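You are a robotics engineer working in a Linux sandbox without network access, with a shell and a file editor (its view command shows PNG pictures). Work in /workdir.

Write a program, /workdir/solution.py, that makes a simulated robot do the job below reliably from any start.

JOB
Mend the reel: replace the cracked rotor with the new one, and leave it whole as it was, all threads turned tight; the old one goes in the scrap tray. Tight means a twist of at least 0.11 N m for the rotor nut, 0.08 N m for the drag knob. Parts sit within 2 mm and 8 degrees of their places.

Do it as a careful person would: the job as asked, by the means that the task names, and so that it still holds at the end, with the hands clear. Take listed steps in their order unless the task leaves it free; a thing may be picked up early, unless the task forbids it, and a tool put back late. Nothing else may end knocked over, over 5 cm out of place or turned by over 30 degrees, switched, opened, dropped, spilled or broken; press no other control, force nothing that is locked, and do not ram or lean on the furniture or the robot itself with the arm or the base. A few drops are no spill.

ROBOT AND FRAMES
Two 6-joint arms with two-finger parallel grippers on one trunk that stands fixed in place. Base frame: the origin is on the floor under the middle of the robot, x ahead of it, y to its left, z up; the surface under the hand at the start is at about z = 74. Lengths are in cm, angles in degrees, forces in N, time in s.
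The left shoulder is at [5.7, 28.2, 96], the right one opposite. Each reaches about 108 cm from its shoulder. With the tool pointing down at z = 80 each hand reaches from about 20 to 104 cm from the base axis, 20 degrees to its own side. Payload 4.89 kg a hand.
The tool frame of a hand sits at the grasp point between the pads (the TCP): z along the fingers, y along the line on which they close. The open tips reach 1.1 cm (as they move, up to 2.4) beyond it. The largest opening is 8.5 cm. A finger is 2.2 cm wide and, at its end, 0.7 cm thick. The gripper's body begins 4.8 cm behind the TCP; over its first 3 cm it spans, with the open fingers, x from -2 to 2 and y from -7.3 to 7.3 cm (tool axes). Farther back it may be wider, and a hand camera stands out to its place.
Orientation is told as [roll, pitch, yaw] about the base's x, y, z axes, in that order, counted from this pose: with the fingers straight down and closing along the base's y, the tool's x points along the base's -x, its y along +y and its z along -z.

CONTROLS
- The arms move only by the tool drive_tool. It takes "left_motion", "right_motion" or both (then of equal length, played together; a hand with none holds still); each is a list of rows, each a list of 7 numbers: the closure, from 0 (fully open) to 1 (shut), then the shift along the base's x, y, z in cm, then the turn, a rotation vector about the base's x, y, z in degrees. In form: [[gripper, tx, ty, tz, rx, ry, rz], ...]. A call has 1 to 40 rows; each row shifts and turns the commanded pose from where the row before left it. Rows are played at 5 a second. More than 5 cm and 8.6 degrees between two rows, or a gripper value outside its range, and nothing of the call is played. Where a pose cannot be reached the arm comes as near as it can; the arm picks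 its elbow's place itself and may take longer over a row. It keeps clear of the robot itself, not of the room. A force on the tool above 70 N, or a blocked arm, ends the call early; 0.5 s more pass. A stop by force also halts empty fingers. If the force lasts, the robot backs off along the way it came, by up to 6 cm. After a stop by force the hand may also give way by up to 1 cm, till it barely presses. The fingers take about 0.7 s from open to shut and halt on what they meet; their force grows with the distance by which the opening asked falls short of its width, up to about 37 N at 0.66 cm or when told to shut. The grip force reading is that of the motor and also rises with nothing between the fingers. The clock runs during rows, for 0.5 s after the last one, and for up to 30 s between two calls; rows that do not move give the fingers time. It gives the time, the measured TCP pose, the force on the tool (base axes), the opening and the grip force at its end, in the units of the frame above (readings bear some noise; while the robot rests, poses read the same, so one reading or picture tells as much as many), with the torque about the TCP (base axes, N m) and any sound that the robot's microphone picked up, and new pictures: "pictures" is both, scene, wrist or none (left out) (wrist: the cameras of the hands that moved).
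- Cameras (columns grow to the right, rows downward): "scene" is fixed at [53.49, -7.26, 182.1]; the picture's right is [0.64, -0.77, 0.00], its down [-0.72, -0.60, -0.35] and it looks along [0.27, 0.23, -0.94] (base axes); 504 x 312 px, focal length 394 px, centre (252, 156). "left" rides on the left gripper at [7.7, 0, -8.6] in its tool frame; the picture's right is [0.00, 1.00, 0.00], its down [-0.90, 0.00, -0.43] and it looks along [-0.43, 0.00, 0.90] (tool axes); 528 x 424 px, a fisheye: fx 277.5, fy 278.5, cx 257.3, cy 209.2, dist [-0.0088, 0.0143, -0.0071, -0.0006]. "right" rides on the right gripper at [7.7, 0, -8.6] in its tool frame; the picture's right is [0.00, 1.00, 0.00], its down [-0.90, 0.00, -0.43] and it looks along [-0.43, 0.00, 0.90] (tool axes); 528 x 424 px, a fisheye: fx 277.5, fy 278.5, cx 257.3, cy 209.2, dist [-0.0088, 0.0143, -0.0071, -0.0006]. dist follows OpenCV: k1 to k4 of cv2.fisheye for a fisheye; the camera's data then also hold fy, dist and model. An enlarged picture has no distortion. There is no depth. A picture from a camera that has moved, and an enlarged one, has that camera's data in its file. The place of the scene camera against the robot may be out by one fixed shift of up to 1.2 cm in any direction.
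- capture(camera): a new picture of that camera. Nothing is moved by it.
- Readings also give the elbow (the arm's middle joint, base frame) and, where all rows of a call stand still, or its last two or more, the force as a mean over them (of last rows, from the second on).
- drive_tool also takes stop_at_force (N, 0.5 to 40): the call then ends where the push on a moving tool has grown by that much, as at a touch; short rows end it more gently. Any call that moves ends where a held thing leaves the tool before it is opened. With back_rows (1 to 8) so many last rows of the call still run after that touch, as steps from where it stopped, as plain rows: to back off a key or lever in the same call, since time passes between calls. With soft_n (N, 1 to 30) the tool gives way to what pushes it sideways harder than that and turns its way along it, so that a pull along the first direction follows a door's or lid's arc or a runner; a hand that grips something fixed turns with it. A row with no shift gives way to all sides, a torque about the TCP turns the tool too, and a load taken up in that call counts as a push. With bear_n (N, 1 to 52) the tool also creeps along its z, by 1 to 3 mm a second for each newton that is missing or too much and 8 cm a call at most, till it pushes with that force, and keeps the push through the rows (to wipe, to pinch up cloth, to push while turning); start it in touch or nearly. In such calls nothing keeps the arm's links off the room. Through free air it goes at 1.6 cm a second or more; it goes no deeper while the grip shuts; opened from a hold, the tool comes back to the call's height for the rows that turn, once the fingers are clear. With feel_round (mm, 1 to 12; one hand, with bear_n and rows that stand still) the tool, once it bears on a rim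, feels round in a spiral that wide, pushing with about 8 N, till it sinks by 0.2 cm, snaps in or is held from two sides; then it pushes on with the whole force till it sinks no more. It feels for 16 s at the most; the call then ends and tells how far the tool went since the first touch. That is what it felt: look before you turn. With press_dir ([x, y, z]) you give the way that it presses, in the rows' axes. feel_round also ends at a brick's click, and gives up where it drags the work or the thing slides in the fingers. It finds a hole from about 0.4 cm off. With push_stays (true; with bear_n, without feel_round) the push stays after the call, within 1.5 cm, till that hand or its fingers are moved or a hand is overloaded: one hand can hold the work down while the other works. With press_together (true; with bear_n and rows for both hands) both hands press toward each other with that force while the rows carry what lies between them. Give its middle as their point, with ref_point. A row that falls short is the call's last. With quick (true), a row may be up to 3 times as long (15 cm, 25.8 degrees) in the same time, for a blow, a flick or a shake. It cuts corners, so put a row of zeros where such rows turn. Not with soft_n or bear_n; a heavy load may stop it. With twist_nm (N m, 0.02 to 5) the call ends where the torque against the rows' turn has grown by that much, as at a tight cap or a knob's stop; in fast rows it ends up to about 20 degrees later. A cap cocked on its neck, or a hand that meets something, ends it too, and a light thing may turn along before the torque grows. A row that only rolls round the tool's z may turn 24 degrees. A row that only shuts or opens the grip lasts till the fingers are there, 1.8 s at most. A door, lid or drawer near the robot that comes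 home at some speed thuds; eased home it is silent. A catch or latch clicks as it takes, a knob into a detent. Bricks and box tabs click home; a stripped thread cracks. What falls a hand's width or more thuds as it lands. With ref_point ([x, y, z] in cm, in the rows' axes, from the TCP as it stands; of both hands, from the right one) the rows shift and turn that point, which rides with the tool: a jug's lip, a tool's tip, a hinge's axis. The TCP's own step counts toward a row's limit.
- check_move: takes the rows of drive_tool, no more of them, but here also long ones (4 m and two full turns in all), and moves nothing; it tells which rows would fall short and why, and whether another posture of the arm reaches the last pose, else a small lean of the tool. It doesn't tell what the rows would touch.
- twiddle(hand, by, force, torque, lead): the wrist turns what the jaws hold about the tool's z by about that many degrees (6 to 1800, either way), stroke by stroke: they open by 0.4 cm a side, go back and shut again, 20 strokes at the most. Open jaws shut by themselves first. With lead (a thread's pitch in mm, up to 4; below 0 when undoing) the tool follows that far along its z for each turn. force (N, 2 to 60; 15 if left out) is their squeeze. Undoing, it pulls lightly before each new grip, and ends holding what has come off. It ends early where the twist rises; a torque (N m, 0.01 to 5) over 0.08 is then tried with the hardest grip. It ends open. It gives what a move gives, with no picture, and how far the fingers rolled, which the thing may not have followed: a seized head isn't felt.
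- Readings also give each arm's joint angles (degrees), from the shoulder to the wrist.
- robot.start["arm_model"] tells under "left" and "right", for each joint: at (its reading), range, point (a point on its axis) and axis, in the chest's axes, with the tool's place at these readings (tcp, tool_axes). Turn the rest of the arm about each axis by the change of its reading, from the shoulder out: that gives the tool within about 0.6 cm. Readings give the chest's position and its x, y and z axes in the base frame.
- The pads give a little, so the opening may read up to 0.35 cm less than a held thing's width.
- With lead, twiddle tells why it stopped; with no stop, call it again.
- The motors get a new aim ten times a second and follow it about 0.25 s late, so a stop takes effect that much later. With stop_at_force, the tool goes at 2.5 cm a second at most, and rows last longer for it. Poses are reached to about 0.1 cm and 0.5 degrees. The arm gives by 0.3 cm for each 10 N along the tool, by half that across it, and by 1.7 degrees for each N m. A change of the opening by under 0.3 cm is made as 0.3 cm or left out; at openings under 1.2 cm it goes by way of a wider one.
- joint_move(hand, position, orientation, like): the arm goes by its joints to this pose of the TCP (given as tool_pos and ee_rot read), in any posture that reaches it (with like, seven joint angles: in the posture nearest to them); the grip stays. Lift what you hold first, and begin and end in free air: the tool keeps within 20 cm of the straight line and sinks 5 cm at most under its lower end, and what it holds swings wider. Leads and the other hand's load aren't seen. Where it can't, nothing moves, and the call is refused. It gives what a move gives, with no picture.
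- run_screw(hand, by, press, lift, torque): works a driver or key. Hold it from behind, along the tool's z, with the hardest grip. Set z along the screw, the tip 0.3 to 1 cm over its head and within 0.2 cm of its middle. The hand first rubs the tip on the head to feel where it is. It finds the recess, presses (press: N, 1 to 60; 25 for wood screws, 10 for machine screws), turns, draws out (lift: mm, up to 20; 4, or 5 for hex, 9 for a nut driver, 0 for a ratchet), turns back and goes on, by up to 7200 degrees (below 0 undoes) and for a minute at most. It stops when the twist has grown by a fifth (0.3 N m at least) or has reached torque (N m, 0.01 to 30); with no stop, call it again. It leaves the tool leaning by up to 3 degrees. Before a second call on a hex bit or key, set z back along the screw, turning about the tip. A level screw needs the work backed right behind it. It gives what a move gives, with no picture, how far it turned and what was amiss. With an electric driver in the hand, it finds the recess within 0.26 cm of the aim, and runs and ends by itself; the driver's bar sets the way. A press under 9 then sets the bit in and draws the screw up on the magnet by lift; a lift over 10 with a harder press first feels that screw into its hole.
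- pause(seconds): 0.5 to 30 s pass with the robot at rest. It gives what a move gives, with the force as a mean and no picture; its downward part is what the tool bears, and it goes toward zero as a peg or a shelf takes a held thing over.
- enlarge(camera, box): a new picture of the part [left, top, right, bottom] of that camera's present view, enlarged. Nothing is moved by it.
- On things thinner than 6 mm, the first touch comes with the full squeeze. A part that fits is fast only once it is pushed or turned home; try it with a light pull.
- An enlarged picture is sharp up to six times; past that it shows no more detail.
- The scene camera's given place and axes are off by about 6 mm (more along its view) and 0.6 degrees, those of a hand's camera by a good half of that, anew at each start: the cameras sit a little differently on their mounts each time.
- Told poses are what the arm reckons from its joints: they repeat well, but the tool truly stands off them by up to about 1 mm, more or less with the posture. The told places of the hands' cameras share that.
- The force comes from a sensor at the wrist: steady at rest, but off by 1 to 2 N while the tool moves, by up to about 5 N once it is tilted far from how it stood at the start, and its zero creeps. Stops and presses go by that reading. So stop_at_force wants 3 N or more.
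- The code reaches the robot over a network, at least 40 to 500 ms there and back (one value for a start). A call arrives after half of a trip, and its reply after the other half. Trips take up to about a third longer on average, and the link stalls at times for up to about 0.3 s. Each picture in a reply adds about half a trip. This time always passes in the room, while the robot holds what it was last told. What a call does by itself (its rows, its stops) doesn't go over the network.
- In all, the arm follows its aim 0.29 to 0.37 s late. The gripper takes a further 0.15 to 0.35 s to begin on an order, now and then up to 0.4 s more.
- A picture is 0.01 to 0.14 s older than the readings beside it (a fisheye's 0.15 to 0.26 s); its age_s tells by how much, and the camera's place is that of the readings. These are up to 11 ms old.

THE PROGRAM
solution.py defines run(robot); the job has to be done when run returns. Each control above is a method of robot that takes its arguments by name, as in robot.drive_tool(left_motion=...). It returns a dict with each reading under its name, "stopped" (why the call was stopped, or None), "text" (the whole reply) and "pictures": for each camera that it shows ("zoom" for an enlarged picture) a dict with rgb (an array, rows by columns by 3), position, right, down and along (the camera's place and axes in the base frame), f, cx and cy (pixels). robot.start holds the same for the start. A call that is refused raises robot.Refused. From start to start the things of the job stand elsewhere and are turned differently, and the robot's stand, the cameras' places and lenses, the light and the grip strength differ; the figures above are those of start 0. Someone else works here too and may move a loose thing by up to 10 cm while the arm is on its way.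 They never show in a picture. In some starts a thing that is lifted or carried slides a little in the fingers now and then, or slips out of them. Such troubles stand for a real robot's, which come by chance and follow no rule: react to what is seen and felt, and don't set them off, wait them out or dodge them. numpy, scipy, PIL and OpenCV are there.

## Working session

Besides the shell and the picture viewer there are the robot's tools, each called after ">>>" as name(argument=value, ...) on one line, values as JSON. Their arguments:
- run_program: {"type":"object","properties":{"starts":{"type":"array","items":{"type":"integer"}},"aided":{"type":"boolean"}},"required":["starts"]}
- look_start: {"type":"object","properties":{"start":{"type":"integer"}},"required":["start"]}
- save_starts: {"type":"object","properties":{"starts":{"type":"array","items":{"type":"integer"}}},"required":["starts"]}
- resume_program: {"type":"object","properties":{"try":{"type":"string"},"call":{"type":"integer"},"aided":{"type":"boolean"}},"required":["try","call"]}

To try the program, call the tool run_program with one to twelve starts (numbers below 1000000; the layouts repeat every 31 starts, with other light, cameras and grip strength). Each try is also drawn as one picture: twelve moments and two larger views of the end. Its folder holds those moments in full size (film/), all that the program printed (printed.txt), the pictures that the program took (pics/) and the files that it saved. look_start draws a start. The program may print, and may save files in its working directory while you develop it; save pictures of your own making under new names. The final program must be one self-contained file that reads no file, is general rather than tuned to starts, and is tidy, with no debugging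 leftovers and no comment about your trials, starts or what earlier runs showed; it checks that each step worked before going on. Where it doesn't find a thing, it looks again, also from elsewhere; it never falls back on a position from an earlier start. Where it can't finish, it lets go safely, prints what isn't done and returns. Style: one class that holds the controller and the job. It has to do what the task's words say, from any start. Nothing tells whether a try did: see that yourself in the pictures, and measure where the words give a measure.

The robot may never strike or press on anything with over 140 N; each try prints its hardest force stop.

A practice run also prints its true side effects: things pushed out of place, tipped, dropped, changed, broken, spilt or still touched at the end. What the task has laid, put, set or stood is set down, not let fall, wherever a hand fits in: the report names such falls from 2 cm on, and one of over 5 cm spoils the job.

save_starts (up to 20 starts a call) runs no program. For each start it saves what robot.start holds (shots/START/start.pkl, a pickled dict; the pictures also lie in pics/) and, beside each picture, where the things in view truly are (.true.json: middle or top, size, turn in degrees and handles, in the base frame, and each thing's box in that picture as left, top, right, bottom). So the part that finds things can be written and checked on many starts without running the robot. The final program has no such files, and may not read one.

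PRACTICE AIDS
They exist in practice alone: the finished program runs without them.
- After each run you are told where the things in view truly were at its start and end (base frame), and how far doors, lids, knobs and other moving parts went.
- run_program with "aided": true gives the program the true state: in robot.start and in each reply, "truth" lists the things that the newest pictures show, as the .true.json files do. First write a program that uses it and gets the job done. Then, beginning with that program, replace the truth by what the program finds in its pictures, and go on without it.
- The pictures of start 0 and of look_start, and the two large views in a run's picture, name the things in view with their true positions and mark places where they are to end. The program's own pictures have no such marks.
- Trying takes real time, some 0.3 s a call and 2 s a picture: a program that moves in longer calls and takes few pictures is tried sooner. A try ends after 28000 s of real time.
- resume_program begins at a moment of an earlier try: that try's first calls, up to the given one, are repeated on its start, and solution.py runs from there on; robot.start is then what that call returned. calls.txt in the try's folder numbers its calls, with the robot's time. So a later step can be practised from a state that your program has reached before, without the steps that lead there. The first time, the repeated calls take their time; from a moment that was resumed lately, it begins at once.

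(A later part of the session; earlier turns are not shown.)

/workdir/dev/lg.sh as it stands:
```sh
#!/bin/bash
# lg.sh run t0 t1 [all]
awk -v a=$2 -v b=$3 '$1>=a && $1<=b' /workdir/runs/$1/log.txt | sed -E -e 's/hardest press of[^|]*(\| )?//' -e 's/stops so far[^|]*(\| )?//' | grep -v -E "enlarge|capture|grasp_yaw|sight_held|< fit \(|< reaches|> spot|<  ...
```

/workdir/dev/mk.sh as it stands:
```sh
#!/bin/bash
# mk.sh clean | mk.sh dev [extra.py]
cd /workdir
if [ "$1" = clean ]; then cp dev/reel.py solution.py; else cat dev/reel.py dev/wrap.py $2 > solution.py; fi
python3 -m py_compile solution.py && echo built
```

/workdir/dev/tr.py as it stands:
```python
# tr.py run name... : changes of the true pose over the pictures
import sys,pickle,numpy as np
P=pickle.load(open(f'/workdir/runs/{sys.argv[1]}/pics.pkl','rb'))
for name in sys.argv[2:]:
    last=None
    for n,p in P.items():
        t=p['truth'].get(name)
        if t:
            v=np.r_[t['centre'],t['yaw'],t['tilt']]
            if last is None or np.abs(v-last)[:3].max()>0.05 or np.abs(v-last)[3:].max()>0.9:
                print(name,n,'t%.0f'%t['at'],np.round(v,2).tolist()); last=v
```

>>> run_program(starts=[173,217,218,219,220,221,222,223,224,225,226,227], aided=true)

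```text
start 173: the program ran to its end; ended at 223 s after 86 calls; force stops 0; side effects: none; picture: runs/023_start173/film.png
truly, at the start (base frame, cm): rotor middle [85.9, 21.8, 77.1], turned -82.0 degrees; spool middle [82.0, 10.0, 89.2], turned -90.0 degrees; drag knob middle [82.0, 10.0, 93.7], turned -90.0 degrees; cracked rotor middle [80.7, 10.0, 86.3], turned -90.0 degrees; scrap top [75.0, -14.7, 74.4], turned -87.0 degrees
truly, at the end (base frame, cm): rotor middle [85.9, 21.8, 77.1], turned -82.0 degrees; spool middle [82.0, 10.0, 89.2], turned -90.0 degrees; drag knob middle [82.0, 10.0, 93.7], turned 114.0 degrees; cracked rotor middle [80.7, 10.0, 86.3], turned -90.0 degrees; scrap top [75.0, -14.7, 74.4], turned -87.0 degrees
offset 0.22 dir 160
slide_on True
done
sim time 223.2 calls 86

start 217: the program ran to its end; ended at 218 s after 86 calls; force stops 0; side effects: none; picture: runs/023_start217/film.png
truly, at the start (base frame, cm): rotor middle [88.2, 21.9, 77.1], turned 13.0 degrees; spool middle [82.0, 15.0, 89.2], turned -90.0 degrees; drag knob middle [82.0, 15.0, 93.7], turned -90.0 degrees; cracked rotor middle [80.7, 15.0, 86.3], turned -90.0 degrees; scrap top [89.0, -13.4, 74.4], turned -119.0 degrees
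truly, at the end (base frame, cm): rotor middle [88.2, 21.9, 77.1], turned 13.0 degrees; spool middle [82.0, 15.0, 89.2], turned -90.0 degrees; drag knob middle [82.0, 15.0, 93.7], turned 43.0 degrees; cracked rotor middle [80.7, 15.0, 86.3], turned -90.0 degrees; scrap top [89.0, -13.4, 74.4], turned -119.0 degrees
offset 0.27 dir 173
slide_on True
done
sim time 218.4 calls 86

start 218: the program ran to its end; ended at 217 s after 85 calls; force stops 0; side effects: none; picture: runs/023_start218/film.png
truly, at the start (base frame, cm): rotor middle [79.3, 48.2, 77.1], turned 159.0 degrees; spool middle [82.0, 15.0, 89.2], turned -90.0 degrees; drag knob middle [82.0, 15.0, 93.7], turned -90.0 degrees; cracked rotor middle [80.7, 15.0, 86.3], turned -90.0 degrees; scrap top [81.2, -18.8, 74.4], turned -123.0 degrees
truly, at the end (base frame, cm): rotor middle [79.3, 48.2, 77.1], turned 159.0 degrees; spool middle [82.0, 15.0, 89.2], turned -90.0 degrees; drag knob middle [82.0, 15.0, 93.7], turned 57.0 degrees; cracked rotor middle [80.7, 15.0, 86.3], turned -90.0 degrees; scrap top [81.2, -18.8, 74.4], turned -123.0 degrees
offset 0.19 dir 247
slide_on True
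done
sim time 216.6 calls 85

start 219: the program ran to its end; ended at 218 s after 85 calls; force stops 0; side effects: none; picture: runs/023_start219/film.png
truly, at the start (base frame, cm): rotor middle [88.0, 20.9, 77.1], turned -132.0 degrees; spool middle [82.0, 5.0, 89.2], turned -90.0 degrees; drag knob middle [82.0, 5.0, 93.7], turned -90.0 degrees; cracked rotor middle [80.7, 5.0, 86.3], turned -90.0 degrees; scrap top [75.1, -15.5, 74.4], turned -104.0 degrees; scrap tray middle [75.1, -15.5, 75.5], turned -104.0 degrees
truly, at the end (base frame, cm): rotor middle [88.0, 20.9, 77.1], turned -132.0 degrees; spool middle [82.0, 5.0, 89.2], turned -90.0 degrees; drag knob middle [82.0, 5.0, 93.7], turned 60.0 degrees; cracked rotor middle [80.7, 5.0, 86.3], turned -90.0 degrees; scrap top [75.1, -15.5, 74.4], turned -104.0 degrees
offset 0.17 dir 359
slide_on True
done
sim time 217.7 calls 85

start 220: the program ran to its end; ended at 234 s after 87 calls; force stops 0; side effects: none; picture: runs/023_start220/film.png
truly, at the start (base frame, cm): rotor middle [85.1, 26.4, 77.1], turned 82.0 degrees; spool middle [82.0, -5.0, 89.2], turned -90.0 degrees; drag knob middle [82.0, -5.0, 93.7], turned -90.0 degrees; cracked rotor middle [80.7, -5.0, 86.3], turned -90.0 degrees; scrap top [83.1, -25.9, 74.4], turned -114.0 degrees
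truly, at the end (base frame, cm): rotor middle [85.1, 26.4, 77.1], turned 82.0 degrees; spool middle [82.0, -5.0, 89.2], turned -90.0 degrees; drag knob middle [82.0, -5.0, 93.7], turned 45.0 degrees; cracked rotor middle [80.7, -5.0, 86.3], turned -90.0 degrees; scrap top [83.1, -25.9, 74.4], turned -114.0 degrees
offset 0.29 dir 20
slide_on True
done
sim time 233.5 calls 87

start 221: the program ran to its end; ended at 224 s after 83 calls; force stops 0; side effects: none; picture: runs/023_start221/film.png
truly, at the start (base frame, cm): rotor middle [87.4, 13.2, 77.1], turned 63.0 degrees; spool middle [82.0, 5.0, 89.2], turned -90.0 degrees; drag knob middle [82.0, 5.0, 93.7], turned -90.0 degrees; cracked rotor middle [80.7, 5.0, 86.3], turned -90.0 degrees; scrap top [80.4, -24.3, 74.4], turned -92.0 degrees
truly, at the end (base frame, cm): rotor middle [87.4, 13.2, 77.1], turned 63.0 degrees; spool middle [82.0, 5.0, 89.2], turned -90.0 degrees; drag knob middle [82.0, 5.0, 93.7], turned 57.0 degrees; cracked rotor middle [80.7, 5.0, 86.3], turned -90.0 degrees; scrap top [80.4, -24.3, 74.4], turned -92.0 degrees
offset 0.18 dir 62
slide_on True
done
sim time 223.8 calls 83

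start 222: the program ran to its end; ended at 258 s after 105 calls; force stops 0; side effects: none; picture: runs/023_start222/film.png
truly, at the start (base frame, cm): rotor middle [86.2, 30.4, 77.1], turned -24.0 degrees; spool middle [82.0, -5.0, 89.2], turned -90.0 degrees; drag knob middle [82.0, -5.0, 93.7], turned -90.0 degrees; cracked rotor middle [80.7, -5.0, 86.3], turned -90.0 degrees; scrap top [64.0, -24.7, 74.4], turned -114.0 degrees
truly, at the end (base frame, cm): rotor middle [86.2, 30.4, 77.1], turned -24.0 degrees; spool middle [82.0, -5.0, 89.2], turned -90.0 degrees; drag knob middle [82.0, -5.0, 93.7], turned -173.0 degrees; cracked rotor middle [80.7, -5.0, 86.3], turned -90.0 degrees; scrap top [64.0, -24.7, 74.4], turned -114.0 degrees; scrap tray middle [64.0, -24.7, 75.5], turned -114.0 degrees
offset 0.23 dir 97
slide_on True
done
sim time 258.1 calls 105

start 223: the program ran to its end; ended at 232 s after 84 calls; force stops 0; side effects: none; picture: runs/023_start223/film.png
truly, at the start (base frame, cm): rotor middle [72.0, 29.7, 77.1], turned -29.0 degrees; spool middle [82.0, 5.0, 89.2], turned -90.0 degrees; drag knob middle [82.0, 5.0, 93.7], turned -90.0 degrees; cracked rotor middle [80.7, 5.0, 86.3], turned -90.0 degrees; scrap top [85.0, -21.0, 74.4], turned -77.0 degrees
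truly, at the end (base frame, cm): rotor middle [72.0, 29.7, 77.1], turned -29.0 degrees; spool middle [82.0, 5.0, 89.2], turned -90.0 degrees; drag knob middle [82.0, 5.0, 93.7], turned 63.0 degrees; cracked rotor middle [80.7, 5.0, 86.3], turned -90.0 degrees; scrap top [85.0, -21.0, 74.4], turned -77.0 degrees
offset 0.33 dir 328
slide_on True
done
sim time 231.8 calls 84

start 224: the program ran to its end; ended at 234 s after 84 calls; force stops 0; side effects: none; picture: runs/023_start224/film.png
truly, at the start (base frame, cm): rotor middle [77.4, 12.7, 77.1], turned -19.0 degrees; spool middle [82.0, -5.0, 89.2], turned -90.0 degrees; drag knob middle [82.0, -5.0, 93.7], turned -90.0 degrees; cracked rotor middle [80.7, -5.0, 86.3], turned -90.0 degrees; scrap top [66.4, -26.7, 74.4], turned -56.0 degrees
truly, at the end (base frame, cm): rotor middle [77.4, 12.7, 77.1], turned -19.0 degrees; spool middle [82.0, -5.0, 89.2], turned -90.0 degrees; drag knob middle [82.0, -5.0, 93.7], turned 60.0 degrees; cracked rotor middle [80.7, -5.0, 86.3], turned -90.0 degrees; scrap top [66.4, -26.7, 74.4], turned -56.0 degrees; scrap tray middle [66.4, -26.7, 75.5], turned -56.0 degrees
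offset 0.29 dir 181
slide_on True
done
sim time 233.8 calls 84

start 225: the program ran to its end; ended at 223 s after 85 calls; force stops 0; side effects: none; picture: runs/023_start225/film.png
truly, at the start (base frame, cm): rotor middle [70.5, 26.2, 77.1], turned -163.0 degrees; spool middle [87.0, 15.0, 89.2], turned -90.0 degrees; drag knob middle [87.0, 15.0, 93.7], turned -90.0 degrees; cracked rotor middle [85.7, 15.0, 86.3], turned -90.0 degrees; scrap top [80.3, -4.6, 74.4], turned -53.0 degrees
truly, at the end (base frame, cm): rotor middle [70.5, 26.2, 77.1], turned -163.0 degrees; spool middle [87.0, 15.0, 89.2], turned -90.0 degrees; drag knob middle [87.0, 15.0, 93.7], turned 46.0 degrees; cracked rotor middle [85.7, 15.0, 86.3], turned -90.0 degrees; scrap top [80.3, -4.6, 74.4], turned -53.0 degrees
offset 0.20 dir 130
slide_on True
done
sim time 222.9 calls 85

start 226: the program ran to its end; ended at 215 s after 86 calls; force stops 0; side effects: none; picture: runs/023_start226/film.png
truly, at the start (base frame, cm): rotor middle [69.5, 34.8, 77.1], turned -35.0 degrees; spool middle [82.0, 10.0, 89.2], turned -90.0 degrees; drag knob middle [82.0, 10.0, 93.7], turned -90.0 degrees; cracked rotor middle [80.7, 10.0, 86.3], turned -90.0 degrees; scrap top [75.1, -18.0, 74.4], turned -103.0 degrees
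truly, at the end (base frame, cm): rotor middle [69.5, 34.8, 77.1], turned -35.0 degrees; spool middle [82.0, 10.0, 89.2], turned -90.0 degrees; drag knob middle [82.0, 10.0, 93.7], turned 59.0 degrees; cracked rotor middle [80.7, 10.0, 86.3], turned -90.0 degrees; scrap top [75.1, -18.0, 74.4], turned -103.0 degrees
offset 0.18 dir 202
slide_on True
done
sim time 214.6 calls 86

start 227: the program ran to its end; ended at 260 s after 106 calls; force stops 0; side effects: none; picture: runs/023_start227/film.png
truly, at the start (base frame, cm): rotor middle [64.7, 21.8, 77.1], turned 79.0 degrees; spool middle [82.0, 5.0, 89.2], turned -90.0 degrees; drag knob middle [82.0, 5.0, 93.7], turned -90.0 degrees; cracked rotor middle [80.7, 5.0, 86.3], turned -90.0 degrees; scrap top [76.5, -26.3, 74.4], turned -110.0 degrees
truly, at the end (base frame, cm): rotor middle [64.7, 21.8, 77.1], turned 79.0 degrees; spool middle [82.0, 5.0, 89.2], turned -90.0 degrees; drag knob middle [82.0, 5.0, 93.7], turned -170.0 degrees; cracked rotor middle [80.7, 5.0, 86.3], turned -90.0 degrees; scrap top [76.5, -26.3, 74.4], turned -110.0 degrees
offset 0.38 dir 139
slide_on True
done
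sim time 259.5 calls 106
```

```bash
cd /workdir && cp dev/reel.py dev/bak/reel_024.py && dev/mk.sh dev
```

```text
built
```

>>> run_program(starts=[159,161,164,166,168,170,172,174,186,189,194,204], aided=true)

```text
start 159: the program ran to its end; ended at 965 s after 458 calls; force stops 0; side effects: none; picture: runs/024_start159/film.png
truly, at the start (base frame, cm): rotor middle [87.4, 13.2, 77.1], turned 63.0 degrees; spool middle [82.0, 5.0, 89.2], turned -90.0 degrees; drag knob middle [82.0, 5.0, 93.7], turned -90.0 degrees; cracked rotor middle [80.7, 5.0, 86.3], turned -90.0 degrees; scrap top [80.4, -24.3, 74.4], turned -92.0 degrees
truly, at the end (base frame, cm): rotor middle [80.8, 5.0, 86.3], turned -90.0 degrees; spool middle [82.0, 4.9, 89.2], turned -90.0 degrees; drag knob middle [82.0, 5.0, 93.7], turned -167.0 degrees; cracked rotor middle [80.6, -24.5, 77.5], turned 0.0 degrees; scrap top [80.4, -24.3, 74.4], turned -92.0 degrees
The reel is mended.
sim time 965.0 calls 458

start 161: the program ran to its end; ended at 775 s after 349 calls; force stops 0; side effects: none; picture: runs/024_start161/film.png
truly, at the start (base frame, cm): rotor middle [72.0, 29.7, 77.1], turned -29.0 degrees; spool middle [82.0, 5.0, 89.2], turned -90.0 degrees; drag knob middle [82.0, 5.0, 93.7], turned -90.0 degrees; cracked rotor middle [80.7, 5.0, 86.3], turned -90.0 degrees; scrap top [85.0, -21.1, 74.4], turned -77.0 degrees
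truly, at the end (base frame, cm): rotor middle [80.7, 5.0, 86.3], turned -92.0 degrees; click wheel middle [82.0, 5.0, 89.0], turned -102.0 degrees; spool spacer middle [82.0, 5.0, 90.0], turned -90.0 degrees; spool middle [52.3, -6.1, 76.8], turned -3.0 degrees; rotor nut middle [82.0, 5.0, 87.7], turned -120.0 degrees; drag knob middle [62.0, 5.0, 75.2], turned 37.0 degrees; cracked rotor middle [85.1, -21.0, 77.5], turned 0.0 degrees; scrap top [85.0, -21.1, 74.4], turned -77.0 degrees
Stopped: the hand is caught. Not done: fit the spool; fit the drag knob.
sim time 774.9 calls 349

start 164: the program ran to its end; ended at 779 s after 365 calls; force stops 0; side effects: none; picture: runs/024_start164/film.png
truly, at the start (base frame, cm): rotor middle [69.5, 34.8, 77.1], turned -35.0 degrees; spool middle [82.0, 10.0, 89.2], turned -90.0 degrees; drag knob middle [82.0, 10.0, 93.7], turned -90.0 degrees; cracked rotor middle [80.7, 10.0, 86.3], turned -90.0 degrees; scrap top [75.1, -17.9, 74.4], turned -103.0 degrees
truly, at the end (base frame, cm): rotor middle [80.8, 10.0, 86.3], turned -91.0 degrees; spool middle [82.0, 10.0, 89.2], turned -90.0 degrees; drag knob middle [82.0, 10.0, 93.7], turned -161.0 degrees; cracked rotor middle [75.0, -18.0, 77.5], turned 4.0 degrees; scrap top [75.1, -17.9, 74.4], turned -103.0 degrees
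The reel is mended.
sim time 778.6 calls 365

start 166: the program ran to its end; ended at 753 s after 365 calls; force stops 0; side effects: none; picture: runs/024_start166/film.png
truly, at the start (base frame, cm): rotor middle [77.0, 41.9, 77.1], turned 150.0 degrees; spool middle [82.0, 5.0, 89.2], turned -90.0 degrees; drag knob middle [82.0, 5.0, 93.7], turned -90.0 degrees; cracked rotor middle [80.7, 5.0, 86.3], turned -90.0 degrees; scrap top [83.5, -27.9, 74.4], turned -123.0 degrees
truly, at the end (base frame, cm): rotor middle [80.7, 4.9, 86.3], turned -89.0 degrees; spool middle [82.0, 4.9, 89.2], turned -90.0 degrees; drag knob middle [82.0, 5.0, 93.7], turned -176.0 degrees; cracked rotor middle [83.5, -28.0, 77.5], turned 0.0 degrees; scrap top [83.5, -27.9, 74.4], turned -123.0 degrees
The reel is mended.
sim time 753.2 calls 365

start 168: the program ran to its end; ended at 803 s after 388 calls; force stops 0; side effects: none; picture: runs/024_start168/film.png
truly, at the start (base frame, cm): rotor middle [79.6, 26.1, 77.1], turned -8.0 degrees; spool middle [82.0, 15.0, 89.2], turned -90.0 degrees; drag knob middle [82.0, 15.0, 93.7], turned -90.0 degrees; cracked rotor middle [80.7, 15.0, 86.3], turned -90.0 degrees; scrap top [85.4, -18.1, 74.4], turned -87.0 degrees
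truly, at the end (base frame, cm): rotor middle [80.8, 15.0, 86.3], turned -90.0 degrees; spool middle [82.0, 15.0, 89.2], turned -90.0 degrees; drag knob middle [82.0, 15.0, 93.7], turned -180.0 degrees; cracked rotor middle [85.6, -18.1, 77.5], turned 180.0 degrees; scrap top [85.4, -18.1, 74.4], turned -87.0 degrees
The reel is mended.
sim time 803.2 calls 388

start 170: the program ran to its end; ended at 739 s after 381 calls; force stops 0; side effects: none; picture: runs/024_start170/film.png
truly, at the start (base frame, cm): rotor middle [81.1, 32.7, 77.1], turned -46.0 degrees; spool middle [82.0, 5.0, 89.2], turned -90.0 degrees; drag knob middle [82.0, 5.0, 93.7], turned -90.0 degrees; cracked rotor middle [80.7, 5.0, 86.3], turned -90.0 degrees; scrap top [72.2, -15.9, 74.4], turned -123.0 degrees; scrap tray middle [72.2, -15.9, 75.5], turned -123.0 degrees
truly, at the end (base frame, cm): rotor middle [80.8, 5.0, 86.3], turned -92.0 degrees; spool middle [82.0, 5.0, 89.2], turned -96.0 degrees; drag knob middle [82.0, 5.0, 93.7], turned -176.0 degrees; cracked rotor middle [72.3, -16.1, 77.5], turned -6.0 degrees; scrap top [72.2, -15.9, 74.4], turned -123.0 degrees
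The reel is mended.
sim time 738.8 calls 381

start 172: the program ran to its end; ended at 869 s after 368 calls; force stops 0; side effects: none; picture: runs/024_start172/film.png
truly, at the start (base frame, cm): rotor middle [77.0, 31.6, 77.1], turned -142.0 degrees; spool middle [82.0, 5.0, 89.2], turned -90.0 degrees; drag knob middle [82.0, 5.0, 93.7], turned -90.0 degrees; cracked rotor middle [80.7, 5.0, 86.3], turned -90.0 degrees; scrap top [73.3, -25.1, 74.4], turned -76.0 degrees; scrap tray middle [73.3, -25.1, 75.5], turned -76.0 degrees
truly, at the end (base frame, cm): rotor middle [80.7, 4.9, 86.3], turned -89.0 degrees; spool middle [82.0, 5.0, 89.2], turned -90.0 degrees; drag knob middle [82.0, 5.0, 93.7], turned -177.0 degrees; cracked rotor middle [73.5, -25.2, 77.5], turned 0.0 degrees; scrap top [73.3, -25.1, 74.4], turned -76.0 degrees
The reel is mended.
sim time 868.4 calls 368

start 174: the program ran to its end; ended at 728 s after 367 calls; force stops 0; side effects: none; picture: runs/024_start174/film.png
truly, at the start (base frame, cm): rotor middle [84.0, 19.2, 77.1], turned -98.0 degrees; spool middle [82.0, 5.0, 89.2], turned -90.0 degrees; drag knob middle [82.0, 5.0, 93.7], turned -90.0 degrees; cracked rotor middle [80.7, 5.0, 86.3], turned -90.0 degrees; scrap top [71.8, -18.3, 74.4], turned -117.0 degrees
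truly, at the end (base frame, cm): rotor middle [80.7, 4.9, 86.3], turned -90.0 degrees; spool middle [82.0, 5.0, 89.2], turned -89.0 degrees; drag knob middle [82.0, 5.0, 93.7], turned -175.0 degrees; cracked rotor middle [71.8, -18.3, 77.5], turned 0.0 degrees; scrap top [71.8, -18.3, 74.4], turned -117.0 degrees
The reel is mended.
sim time 727.7 calls 367

start 186: the program ran to its end; ended at 706 s after 357 calls; force stops 0; side effects: rl spool is still touched; picture: runs/024_start186/film.png
truly, at the start (base frame, cm): rotor middle [88.2, 21.9, 77.1], turned 13.0 degrees; spool middle [82.0, 15.0, 89.2], turned -90.0 degrees; drag knob middle [82.0, 15.0, 93.7], turned -90.0 degrees; cracked rotor middle [80.7, 15.0, 86.3], turned -90.0 degrees; scrap top [89.0, -13.4, 74.4], turned -119.0 degrees
truly, at the end (base frame, cm): rotor middle [80.7, 15.1, 86.3], turned -92.0 degrees; click wheel middle [82.0, 15.0, 89.0], turned -90.0 degrees; spool spacer middle [82.0, 15.0, 89.9], turned -90.0 degrees; spool middle [45.8, 28.3, 78.0], turned 158.0 degrees; rotor nut middle [82.0, 15.0, 87.7], turned -63.0 degrees; drag knob middle [62.0, 15.0, 75.2], turned 30.0 degrees; cracked rotor middle [88.9, -13.5, 77.5], turned -5.0 degrees; scrap top [89.0, -13.4, 74.4], turned -119.0 degrees
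Stopped: there is no free place for the spool. Not done: fit the spool; fit the drag knob.
The hand could not be withdrawn: there is no free place for the spool.
sim time 706.3 calls 357

start 189: the program ran to its end; ended at 800 s after 371 calls; force stops 0; side effects: none; picture: runs/024_start189/film.png
truly, at the start (base frame, cm): rotor middle [85.1, 26.4, 77.1], turned 82.0 degrees; spool middle [82.0, -5.0, 89.2], turned -90.0 degrees; drag knob middle [82.0, -5.0, 93.7], turned -90.0 degrees; cracked rotor middle [80.7, -5.0, 86.3], turned -90.0 degrees; scrap top [83.1, -25.9, 74.4], turned -114.0 degrees
truly, at the end (base frame, cm): rotor middle [80.8, -5.0, 86.3], turned -89.0 degrees; click wheel middle [82.0, -5.0, 89.0], turned -90.0 degrees; spool spacer middle [82.0, -5.0, 89.9], turned -90.0 degrees; spool middle [82.0, -5.0, 89.2], turned -90.0 degrees; drag knob middle [82.0, -5.0, 93.7], turned -178.0 degrees; cracked rotor middle [83.0, -26.2, 77.5], turned 0.0 degrees; scrap top [83.1, -25.9, 74.4], turned -114.0 degrees
The reel is mended.
sim time 800.0 calls 371

start 194: the program ran to its end; ended at 807 s after 385 calls; force stops 0; side effects: none; picture: runs/024_start194/film.png
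truly, at the start (base frame, cm): rotor middle [70.5, 26.2, 77.1], turned -163.0 degrees; spool middle [87.0, 15.0, 89.2], turned -90.0 degrees; drag knob middle [87.0, 15.0, 93.7], turned -90.0 degrees; cracked rotor middle [85.7, 15.0, 86.3], turned -90.0 degrees; scrap top [80.3, -4.6, 74.4], turned -53.0 degrees
truly, at the end (base frame, cm): rotor middle [85.8, 15.0, 86.3], turned -89.0 degrees; spool middle [87.0, 15.0, 89.2], turned -90.0 degrees; drag knob middle [87.0, 15.0, 93.7], turned -179.0 degrees; cracked rotor middle [80.6, -4.5, 77.5], turned 1.0 degrees; scrap top [80.3, -4.6, 74.4], turned -53.0 degrees
The reel is mended.
sim time 807.3 calls 385

start 204: the program ran to its end; ended at 920 s after 385 calls; force stops 0; side effects: none; picture: runs/024_start204/film.png
truly, at the start (base frame, cm): rotor middle [85.9, 21.8, 77.1], turned -82.0 degrees; spool middle [82.0, 10.0, 89.2], turned -90.0 degrees; drag knob middle [82.0, 10.0, 93.7], turned -90.0 degrees; cracked rotor middle [80.7, 10.0, 86.3], turned -90.0 degrees; scrap top [75.0, -14.8, 74.4], turned -87.0 degrees
truly, at the end (base frame, cm): rotor middle [80.7, 10.0, 86.3], turned -91.0 degrees; spool middle [82.0, 10.0, 89.2], turned -90.0 degrees; drag knob middle [82.0, 10.0, 93.7], turned -51.0 degrees; cracked rotor middle [75.0, -14.8, 77.5], turned -179.0 degrees; scrap top [75.0, -14.8, 74.4], turned -87.0 degrees
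The reel is mended.
sim time 919.9 calls 385
```

```bash
cd /workdir; t=$(grep "> transfer (spool,g" runs/024_start186/log.txt | tail -1 | awk '{print $1}'); N=75 W=200 dev/lg.sh 024_start186 $t 710 all | grep -v "< free_spot\|> set_down" | cut -c1-190
```

```text
 636.5 #317 l n2 p[81.97,15.03,98.03] e[-0.03,0.02,0.02] r[0.0,0.1,0.2] F[0.1,0.1,1.1] w8.49 g0.0 
 636.5 < find_on_shaft -> True 
 636.5 < seated -> True 
 636.5 < mount -> True 
 636.5 < transfer -> None 
 636.5 > transfer (spool,g) 
 636.5 > take (spool) 
 636.5 > approach (spool) 
 639.5 #319 l n10 p[52.47,8.96,90.02] e[-0.01,0.09,0.01] r[0.0,-0.1,0.2] F[0.1,0.7,0.5] w8.49 g0.1 
 641.6 #322 l n2 p[52.48,8.95,90.01] e[0.01,0.13,0.0] r[0.0,0.0,0.2] F[0.4,0.4,0.6] w6.99 g0.0 
 643.1 #323 l n4 p[52.4,8.94,85.11] e[-0.07,0.12,0.0] r[0.0,0.0,0.2] F[-0.4,-0.1,1.6] w6.99 g0.0 
 643.1 < approach -> True 
 644.2 #325 l n1 p[52.48,8.97,84.93] e[0.03,0.12,0.02] r[-0.1,0.0,0.2] F[0.2,0.0,0.8] w6.99 g0.0 
 645.3 #326 l n2 p[52.43,8.82,84.58] e[-0.02,-0.03,-0.03] r[0.0,0.0,0.2] F[0.0,0.4,0.7] w6.99 g0.0 
 647.8 #327 l n9 sf4.0 p[52.43,8.82,80.08] e[-0.02,-0.03,-0.03] r[0.0,0.0,0.2] F[0.9,-0.5,0.4] w6.99 g0.1 
 650.1 #328 l n2 p[52.42,8.82,80.07] e[-0.03,-0.03,-0.04] r[-0.1,0.0,0.2] F[0.6,-0.6,0.4] w5.29 g27.2 
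 651.6 #330 l n3 sf10 p[52.43,8.8,81.08] e[-0.02,-0.05,0.01] r[-0.1,0.0,0.2] F[0.5,0.2,-0.8] w5.29 g27.4 
 651.6 < take -> True {offset=[-0.0,-0.0,6.06],width=5.45,hang=6.10,force=0.70,turn=128.11}
 651.6 > mount (spool) 
 652.7 #331 l n2 p[52.43,8.82,88.08] e[-0.02,-0.03,-0.03] r[-0.1,0.0,0.2] F[0.5,0.0,-1.0] w5.29 g27.6 
 657.0 #332 l n18 p[81.93,14.96,100.4] e[-0.07,-0.05,0.09] r[0.1,-0.3,-127.7] F[-1.5,-1.4,1.6] w5.31 g27.8 
 657.9 #333 l n1 p[81.91,14.94,100.36] e[-0.09,-0.07,0.05] r[0.2,-0.2,-127.6] F[-1.1,-1.8,1.3] w5.31 g28.1 
 657.9 > has_slid (spool) 
 657.9 < has_slid -> True 
 657.9 < mount -> False 
 657.9 > recover (spool) 
 657.9 > lay_aside (spool) 
 661.8 #335 l n12 p[51.95,19.98,88.07] e[-0.05,-0.02,-0.04] r[0.0,-0.1,-124.7] F[0.1,0.0,-0.1] w5.31 g27.5 
 662.7 #336 l n1 p[51.92,19.99,87.06] e[-0.08,-0.01,-0.01] r[0.0,-0.1,-124.6] F[0.1,0.3,0.1] w5.31 g27.6 
 665.9 #337 l n16 sf4.0 p[52.0,20.0,81.77] e[0.0,0.0,2.5] r[0.0,-0.1,-124.6] F[-0.4,0.1,0.9] w5.31 g27.6 stop 13  FORCE
 665.9 < set_down -> False 
 667.3 #338 l n2 p[51.94,19.98,88.06] e[-0.06,-0.02,-0.05] r[0.0,-0.1,-124.6] F[0.3,0.5,-1.1] w5.31 g27.7 
 669.4 #339 l n7 p[65.88,4.56,88.04] e[-0.12,0.06,-0.07] r[0.1,-0.1,-124.6] F[-0.1,0.4,-1.0] w5.31 g27.8 
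 670.2 #340 l n1 p[65.89,4.54,87.09] e[-0.11,0.04,0.02] r[0.0,-0.1,-124.6] F[0.0,-0.1,0.2] w5.31 g28.1 
 673.5 #341 l n16 sf4.0 p[65.99,4.51,81.74] e[-0.01,0.01,2.47] r[0.1,-0.1,-124.6] F[0.1,0.1,0.7] w5.31 g28.1 stop 13  FORCE
 673.5 < set_down -> False 
 674.9 #342 l n2 p[65.89,4.54,88.11] e[-0.1,0.03,0.0] r[0.0,-0.1,-124.6] F[0.3,-0.2,-0.9] w5.31 g27.8 
 677.4 #343 l n9 p[57.45,29.24,88.14] e[-0.05,-0.01,0.03] r[0.0,0.0,-124.6] F[0.3,-1.3,-1.1] w5.31 g27.9 
 678.2 #344 l n1 p[57.43,29.22,87.09] e[-0.07,-0.03,0.02] r[0.0,0.0,-124.6] F[0.7,-0.5,-0.2] w5.31 g28.1 
 681.5 #345 l n16 sf4.0 p[57.49,29.26,81.76] e[-0.01,0.01,2.49] r[0.0,-0.1,-124.6] F[0.3,0.2,0.3] w5.31 g27.7 stop 13  FORCE
 681.5 < set_down -> False 
 681.5 > withdraw () 
 681.5 > lay_aside (spool) 
 682.9 #346 l n2 p[57.45,29.26,88.12] e[-0.04,0.0,0.01] r[0.0,-0.1,-124.6] F[0.5,-0.6,-0.9] w5.31 g27.7 
 685.8 #347 l n11 p[57.37,-2.26,88.08] e[-0.13,-0.01,-0.03] r[-0.1,0.2,-124.6] F[0.3,-0.1,-1.2] w5.31 g28.0 
 686.6 #348 l n1 p[57.39,-2.25,87.12] e[-0.11,0.0,0.05] r[-0.1,0.2,-124.6] F[0.6,-0.2,0.1] w5.31 g27.7 
 689.9 #349 l n16 sf4.0 p[57.45,-2.28,81.75] e[-0.05,-0.03,2.48] r[-0.1,0.2,-124.6] F[0.0,-0.1,0.9] w5.31 g27.9 stop 13  FORCE
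 689.9 < set_down -> False 
 691.2 #350 l n2 p[57.38,-2.25,88.13] e[-0.07,0.03,0.02] r[-0.2,0.2,-124.6] F[0.7,0.1,-0.9] w5.31 g27.6 
 694.3 #351 l n12 p[70.54,31.53,88.09] e[0.04,0.03,-0.02] r[-0.2,0.2,-124.6] F[-0.5,-0.5,-0.9] w5.31 g27.9 
 695.2 #352 l n1 p[70.56,31.54,87.02] e[0.06,0.04,-0.05] r[-0.1,0.2,-124.6] F[-0.1,0.3,-0.1] w5.31 g27.6 
 698.5 #353 l n16 sf4.0 p[70.56,31.55,81.73] e[0.06,0.05,2.46] r[-0.2,0.2,-124.6] F[-0.2,0.4,1.0] w5.31 g28.1 stop 13  FORCE
 698.5 < set_down -> False 
 699.9 #354 l n2 p[70.51,31.52,88.11] e[-0.05,-0.03,0.0] r[-0.2,0.2,-124.6] F[0.1,-0.2,-1.4] w5.31 g27.8 
 702.1 #355 l n8 p[46.72,29.48,88.12] e[-0.03,-0.02,0.01] r[0.3,0.0,-124.6] F[0.5,-0.1,-0.6] w5.31 g28.0 
 703.0 #356 l n1 p[46.68,29.47,87.07] e[-0.07,-0.03,0.0] r[0.3,0.0,-124.6] F[0.6,-0.1,-0.3] w5.31 g27.4 
 706.3 #357 l n16 sf4.0 p[46.73,29.49,81.71] e[-0.02,-0.01,2.44] r[0.3,0.0,-124.6] F[0.4,0.2,0.2] w5.31 g28.1 stop 13  FORCE
 706.3 < set_down -> False 
```

```bash
cd /workdir && t=$(grep "> transfer (spool,g" runs/024_start161/log.txt | tail -1 | awk '{print $1}'); N=60 W=220 dev/lg.sh 024_start161 $t 780 | grep -v "stands_out"; python3 dev/tr.py 024_start161 spool
```

```text
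 676.8 < find_on_shaft -> True 
 676.8 < seated -> True 
 676.8 < mount -> True 
 676.8 < transfer -> None 
 676.8 > transfer (spool,g) 
 676.8 > take (spool) 
 676.8 > approach (spool) 
 684.6 < approach -> True 
 694.8 < take -> True {offset=[-0.02,0.0,6.12],width=5.45,hang=6.10,force=0.00,turn=0.30}
 694.8 > mount (spool) 
 697.0 #320 l n12 p[53.5,-1.05,88.44] e[-28.5,-6.02,-11.9] r[0.0,0.2,-0.3] F[-0.5,0.2,-0.4] w0.0 g22.6 stop 1  LEFT
 697.0 < mount -> False 
 697.0 > recover (spool) 
 700.5 > stand_up (spool) 
 700.5 > find (spool,None) 
 702.2 < suspects (spool) -> ((1.36,[52.25,-7.75]),(0.38,[53.0,-3.0]),(0.34,[66.0,42.75])) 
 702.2 > examine (spool,[52.25,-7.75]) 
 706.1 < suspects (spool) -> ((1.34,[52.5,-7.5]),(0.29,[53.25,-2.75]),(0.13,[48.75,-4.5])) 
 715.4 < fit_lying ((pic,pic),spool,[52.5,-7.5]) -> ([52.42,-4.12,76.75],tilt90,0.48) 
 715.4 < examine -> ([52.42,-4.12,76.75],[-92.81,89.69,41.62]) T [52.3,-7.3,76.8] tilt90 yaw-3.0 at715.4
 715.4 < find -> ([52.42,-4.12,76.75],[-92.81,89.69,41.62]) 
 715.4 > shift_fallen (spool,[52.42,-4.12,76.75],[-92.81,89.69,41.62],()) 
 715.4 < free_spot (spool,{'left'}) -> [51.0,7.0] 
 715.4 > take_leaning (spool,ns) 
 758.9 > back_out () 
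 762.2 #343 l n10 sf10 p[52.12,-10.06,81.86] e[-0.07,-0.18,0.86] r[0.2,45.2,-92.8] F[-3.1,1.4,18.7] w0.0 g22.1 stop 10  LEFT
 763.8 #344 l n11 sf15 p[52.09,-9.88,83.16] e[-0.03,0.18,-4.15] r[0.0,45.0,-92.9] F[-1.2,1.1,0.1] w0.0 g25.7 stop 5  LEFT
 767.5 #346 l n5 sf15 p[52.15,-9.88,81.83] e[-0.04,-0.0,0.83] r[0.1,44.9,-92.9] F[-1.4,1.6,2.2] w0.99 g0.4 stop 5  FORCE
 767.5 > withdraw () 
 774.9 < withdraw -> None 
spool 1 t5 [82.0, 5.0, 89.2, -90.0, 0.0]
spool 15 t169 [52.8, -1.2, 77.1, -90.0, 0.0]
spool 74 t702 [52.3, -7.3, 76.8, -3.0, 90.0]
```

```bash
cd /workdir && N=40 W=260 dev/lg.sh 024_start161 715.4 780 all | sed -n '3,40p'; grep "#34[0-6] " runs/024_start161/log.txt | cut -c150-420
```

```text
 715.4 < stands_out (spool,[52.42,-4.12,76.75],tilt90) -> 0.84 
 715.4 < stands_out (spool,[52.42,-4.12,76.75],tilt90) -> 0.83 
 715.4 < stands_out (spool,[52.42,-4.12,76.75],tilt90) -> 0.81 
 715.4 < examine -> ([52.42,-4.12,76.75],[-92.81,89.69,41.62]) T [52.3,-7.3,76.8] tilt90 yaw-3.0 at715.4
 715.4 < find -> ([52.42,-4.12,76.75],[-92.81,89.69,41.62]) 
 715.4 > shift_fallen (spool,[52.42,-4.12,76.75],[-92.81,89.69,41.62],()) 
 715.4 < free_spot (spool,{'left'}) -> [51.0,7.0] 
 715.4 #336 check every row is in reach
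 715.4 #337 check every row is in reach
 715.4 > take_leaning (spool,ns) 
 746.6 #338 l n5 p[52.15,-9.9,90.02] e[0.01,-0.04,-0.02] r[-0.2,0.1,-93.0] F[-0.3,0.1,-0.2] w6.72 g0.1 
 748.9 #339 l n7 p[52.1,-9.86,90.07] e[-0.04,-0.0,0.03] r[0.0,44.6,-92.9] F[-0.9,1.2,0.7] w6.72 g0.0 
 753.6 #340 l n19 sf4.0 p[52.14,-9.86,80.96] e[0.0,-0.0,-0.05] r[0.0,44.6,-92.9] F[-0.8,1.1,0.5] w6.72 g0.1 
 756.5 #341 l n10 sf4.0 p[52.37,-6.37,77.45] e[0.06,-0.03,-0.01] r[0.0,44.6,-92.9] F[-0.7,1.1,0.6] w6.72 g0.2 
 758.9 #342 l n4 p[52.37,-6.37,77.44] e[0.06,-0.03,-0.02] r[0.0,44.6,-92.9] F[-0.6,1.0,0.4] w5.49 g32.1 
 758.9 > back_out () 
 762.2 #343 l n10 sf10 p[52.12,-10.06,81.86] e[-0.07,-0.18,0.86] r[0.2,45.2,-92.8] F[-3.1,1.4,18.7] w0.0 g22.1 stop 10  LEFT
 763.8 #344 l n11 sf15 p[52.09,-9.88,83.16] e[-0.03,0.18,-4.15] r[0.0,45.0,-92.9] F[-1.2,1.1,0.1] w0.0 g25.7 stop 5  LEFT
 765.4 #345 l n1 p[52.09,-9.89,83.16] e[0.0,-0.01,0.0] r[0.0,45.0,-92.9] F[-1.2,1.1,-0.2] w0.99 g0.1 
 767.5 #346 l n5 sf15 p[52.15,-9.88,81.83] e[-0.04,-0.0,0.83] r[0.1,44.9,-92.9] F[-1.4,1.6,2.2] w0.99 g0.4 stop 5  FORCE
 767.5 > withdraw () 
 769.0 #347 l n1 p[52.14,-9.89,81.83] e[-0.01,-0.01,0.0] r[0.1,44.9,-92.9] F[-1.2,1.3,0.5] w2.19 g0.0 
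 770.3 #348 l n2 p[52.16,-9.89,90.03] e[0.01,-0.01,-0.01] r[0.1,44.8,-92.9] F[-1.2,1.3,0.2] w2.19 g0.0 
 774.9 #349 l n18 p[48.06,46.07,110.04] e[0.06,0.07,0.0] r[-0.1,-0.3,-0.2] F[-0.6,-0.3,-0.7] w2.19 g0.1 
 774.9 < withdraw -> None 



 stopped in row 10 (left hand): the held thing left the tool; the commanded pose is now the measured one
topped in row 5 (left hand): the held thing left the tool; the commanded pose is now the measured one

pped in row 5 (left hand): the force on the tool changed by as much as was asked; the commanded pose now lies on the row's line, as far along as the tool got
```

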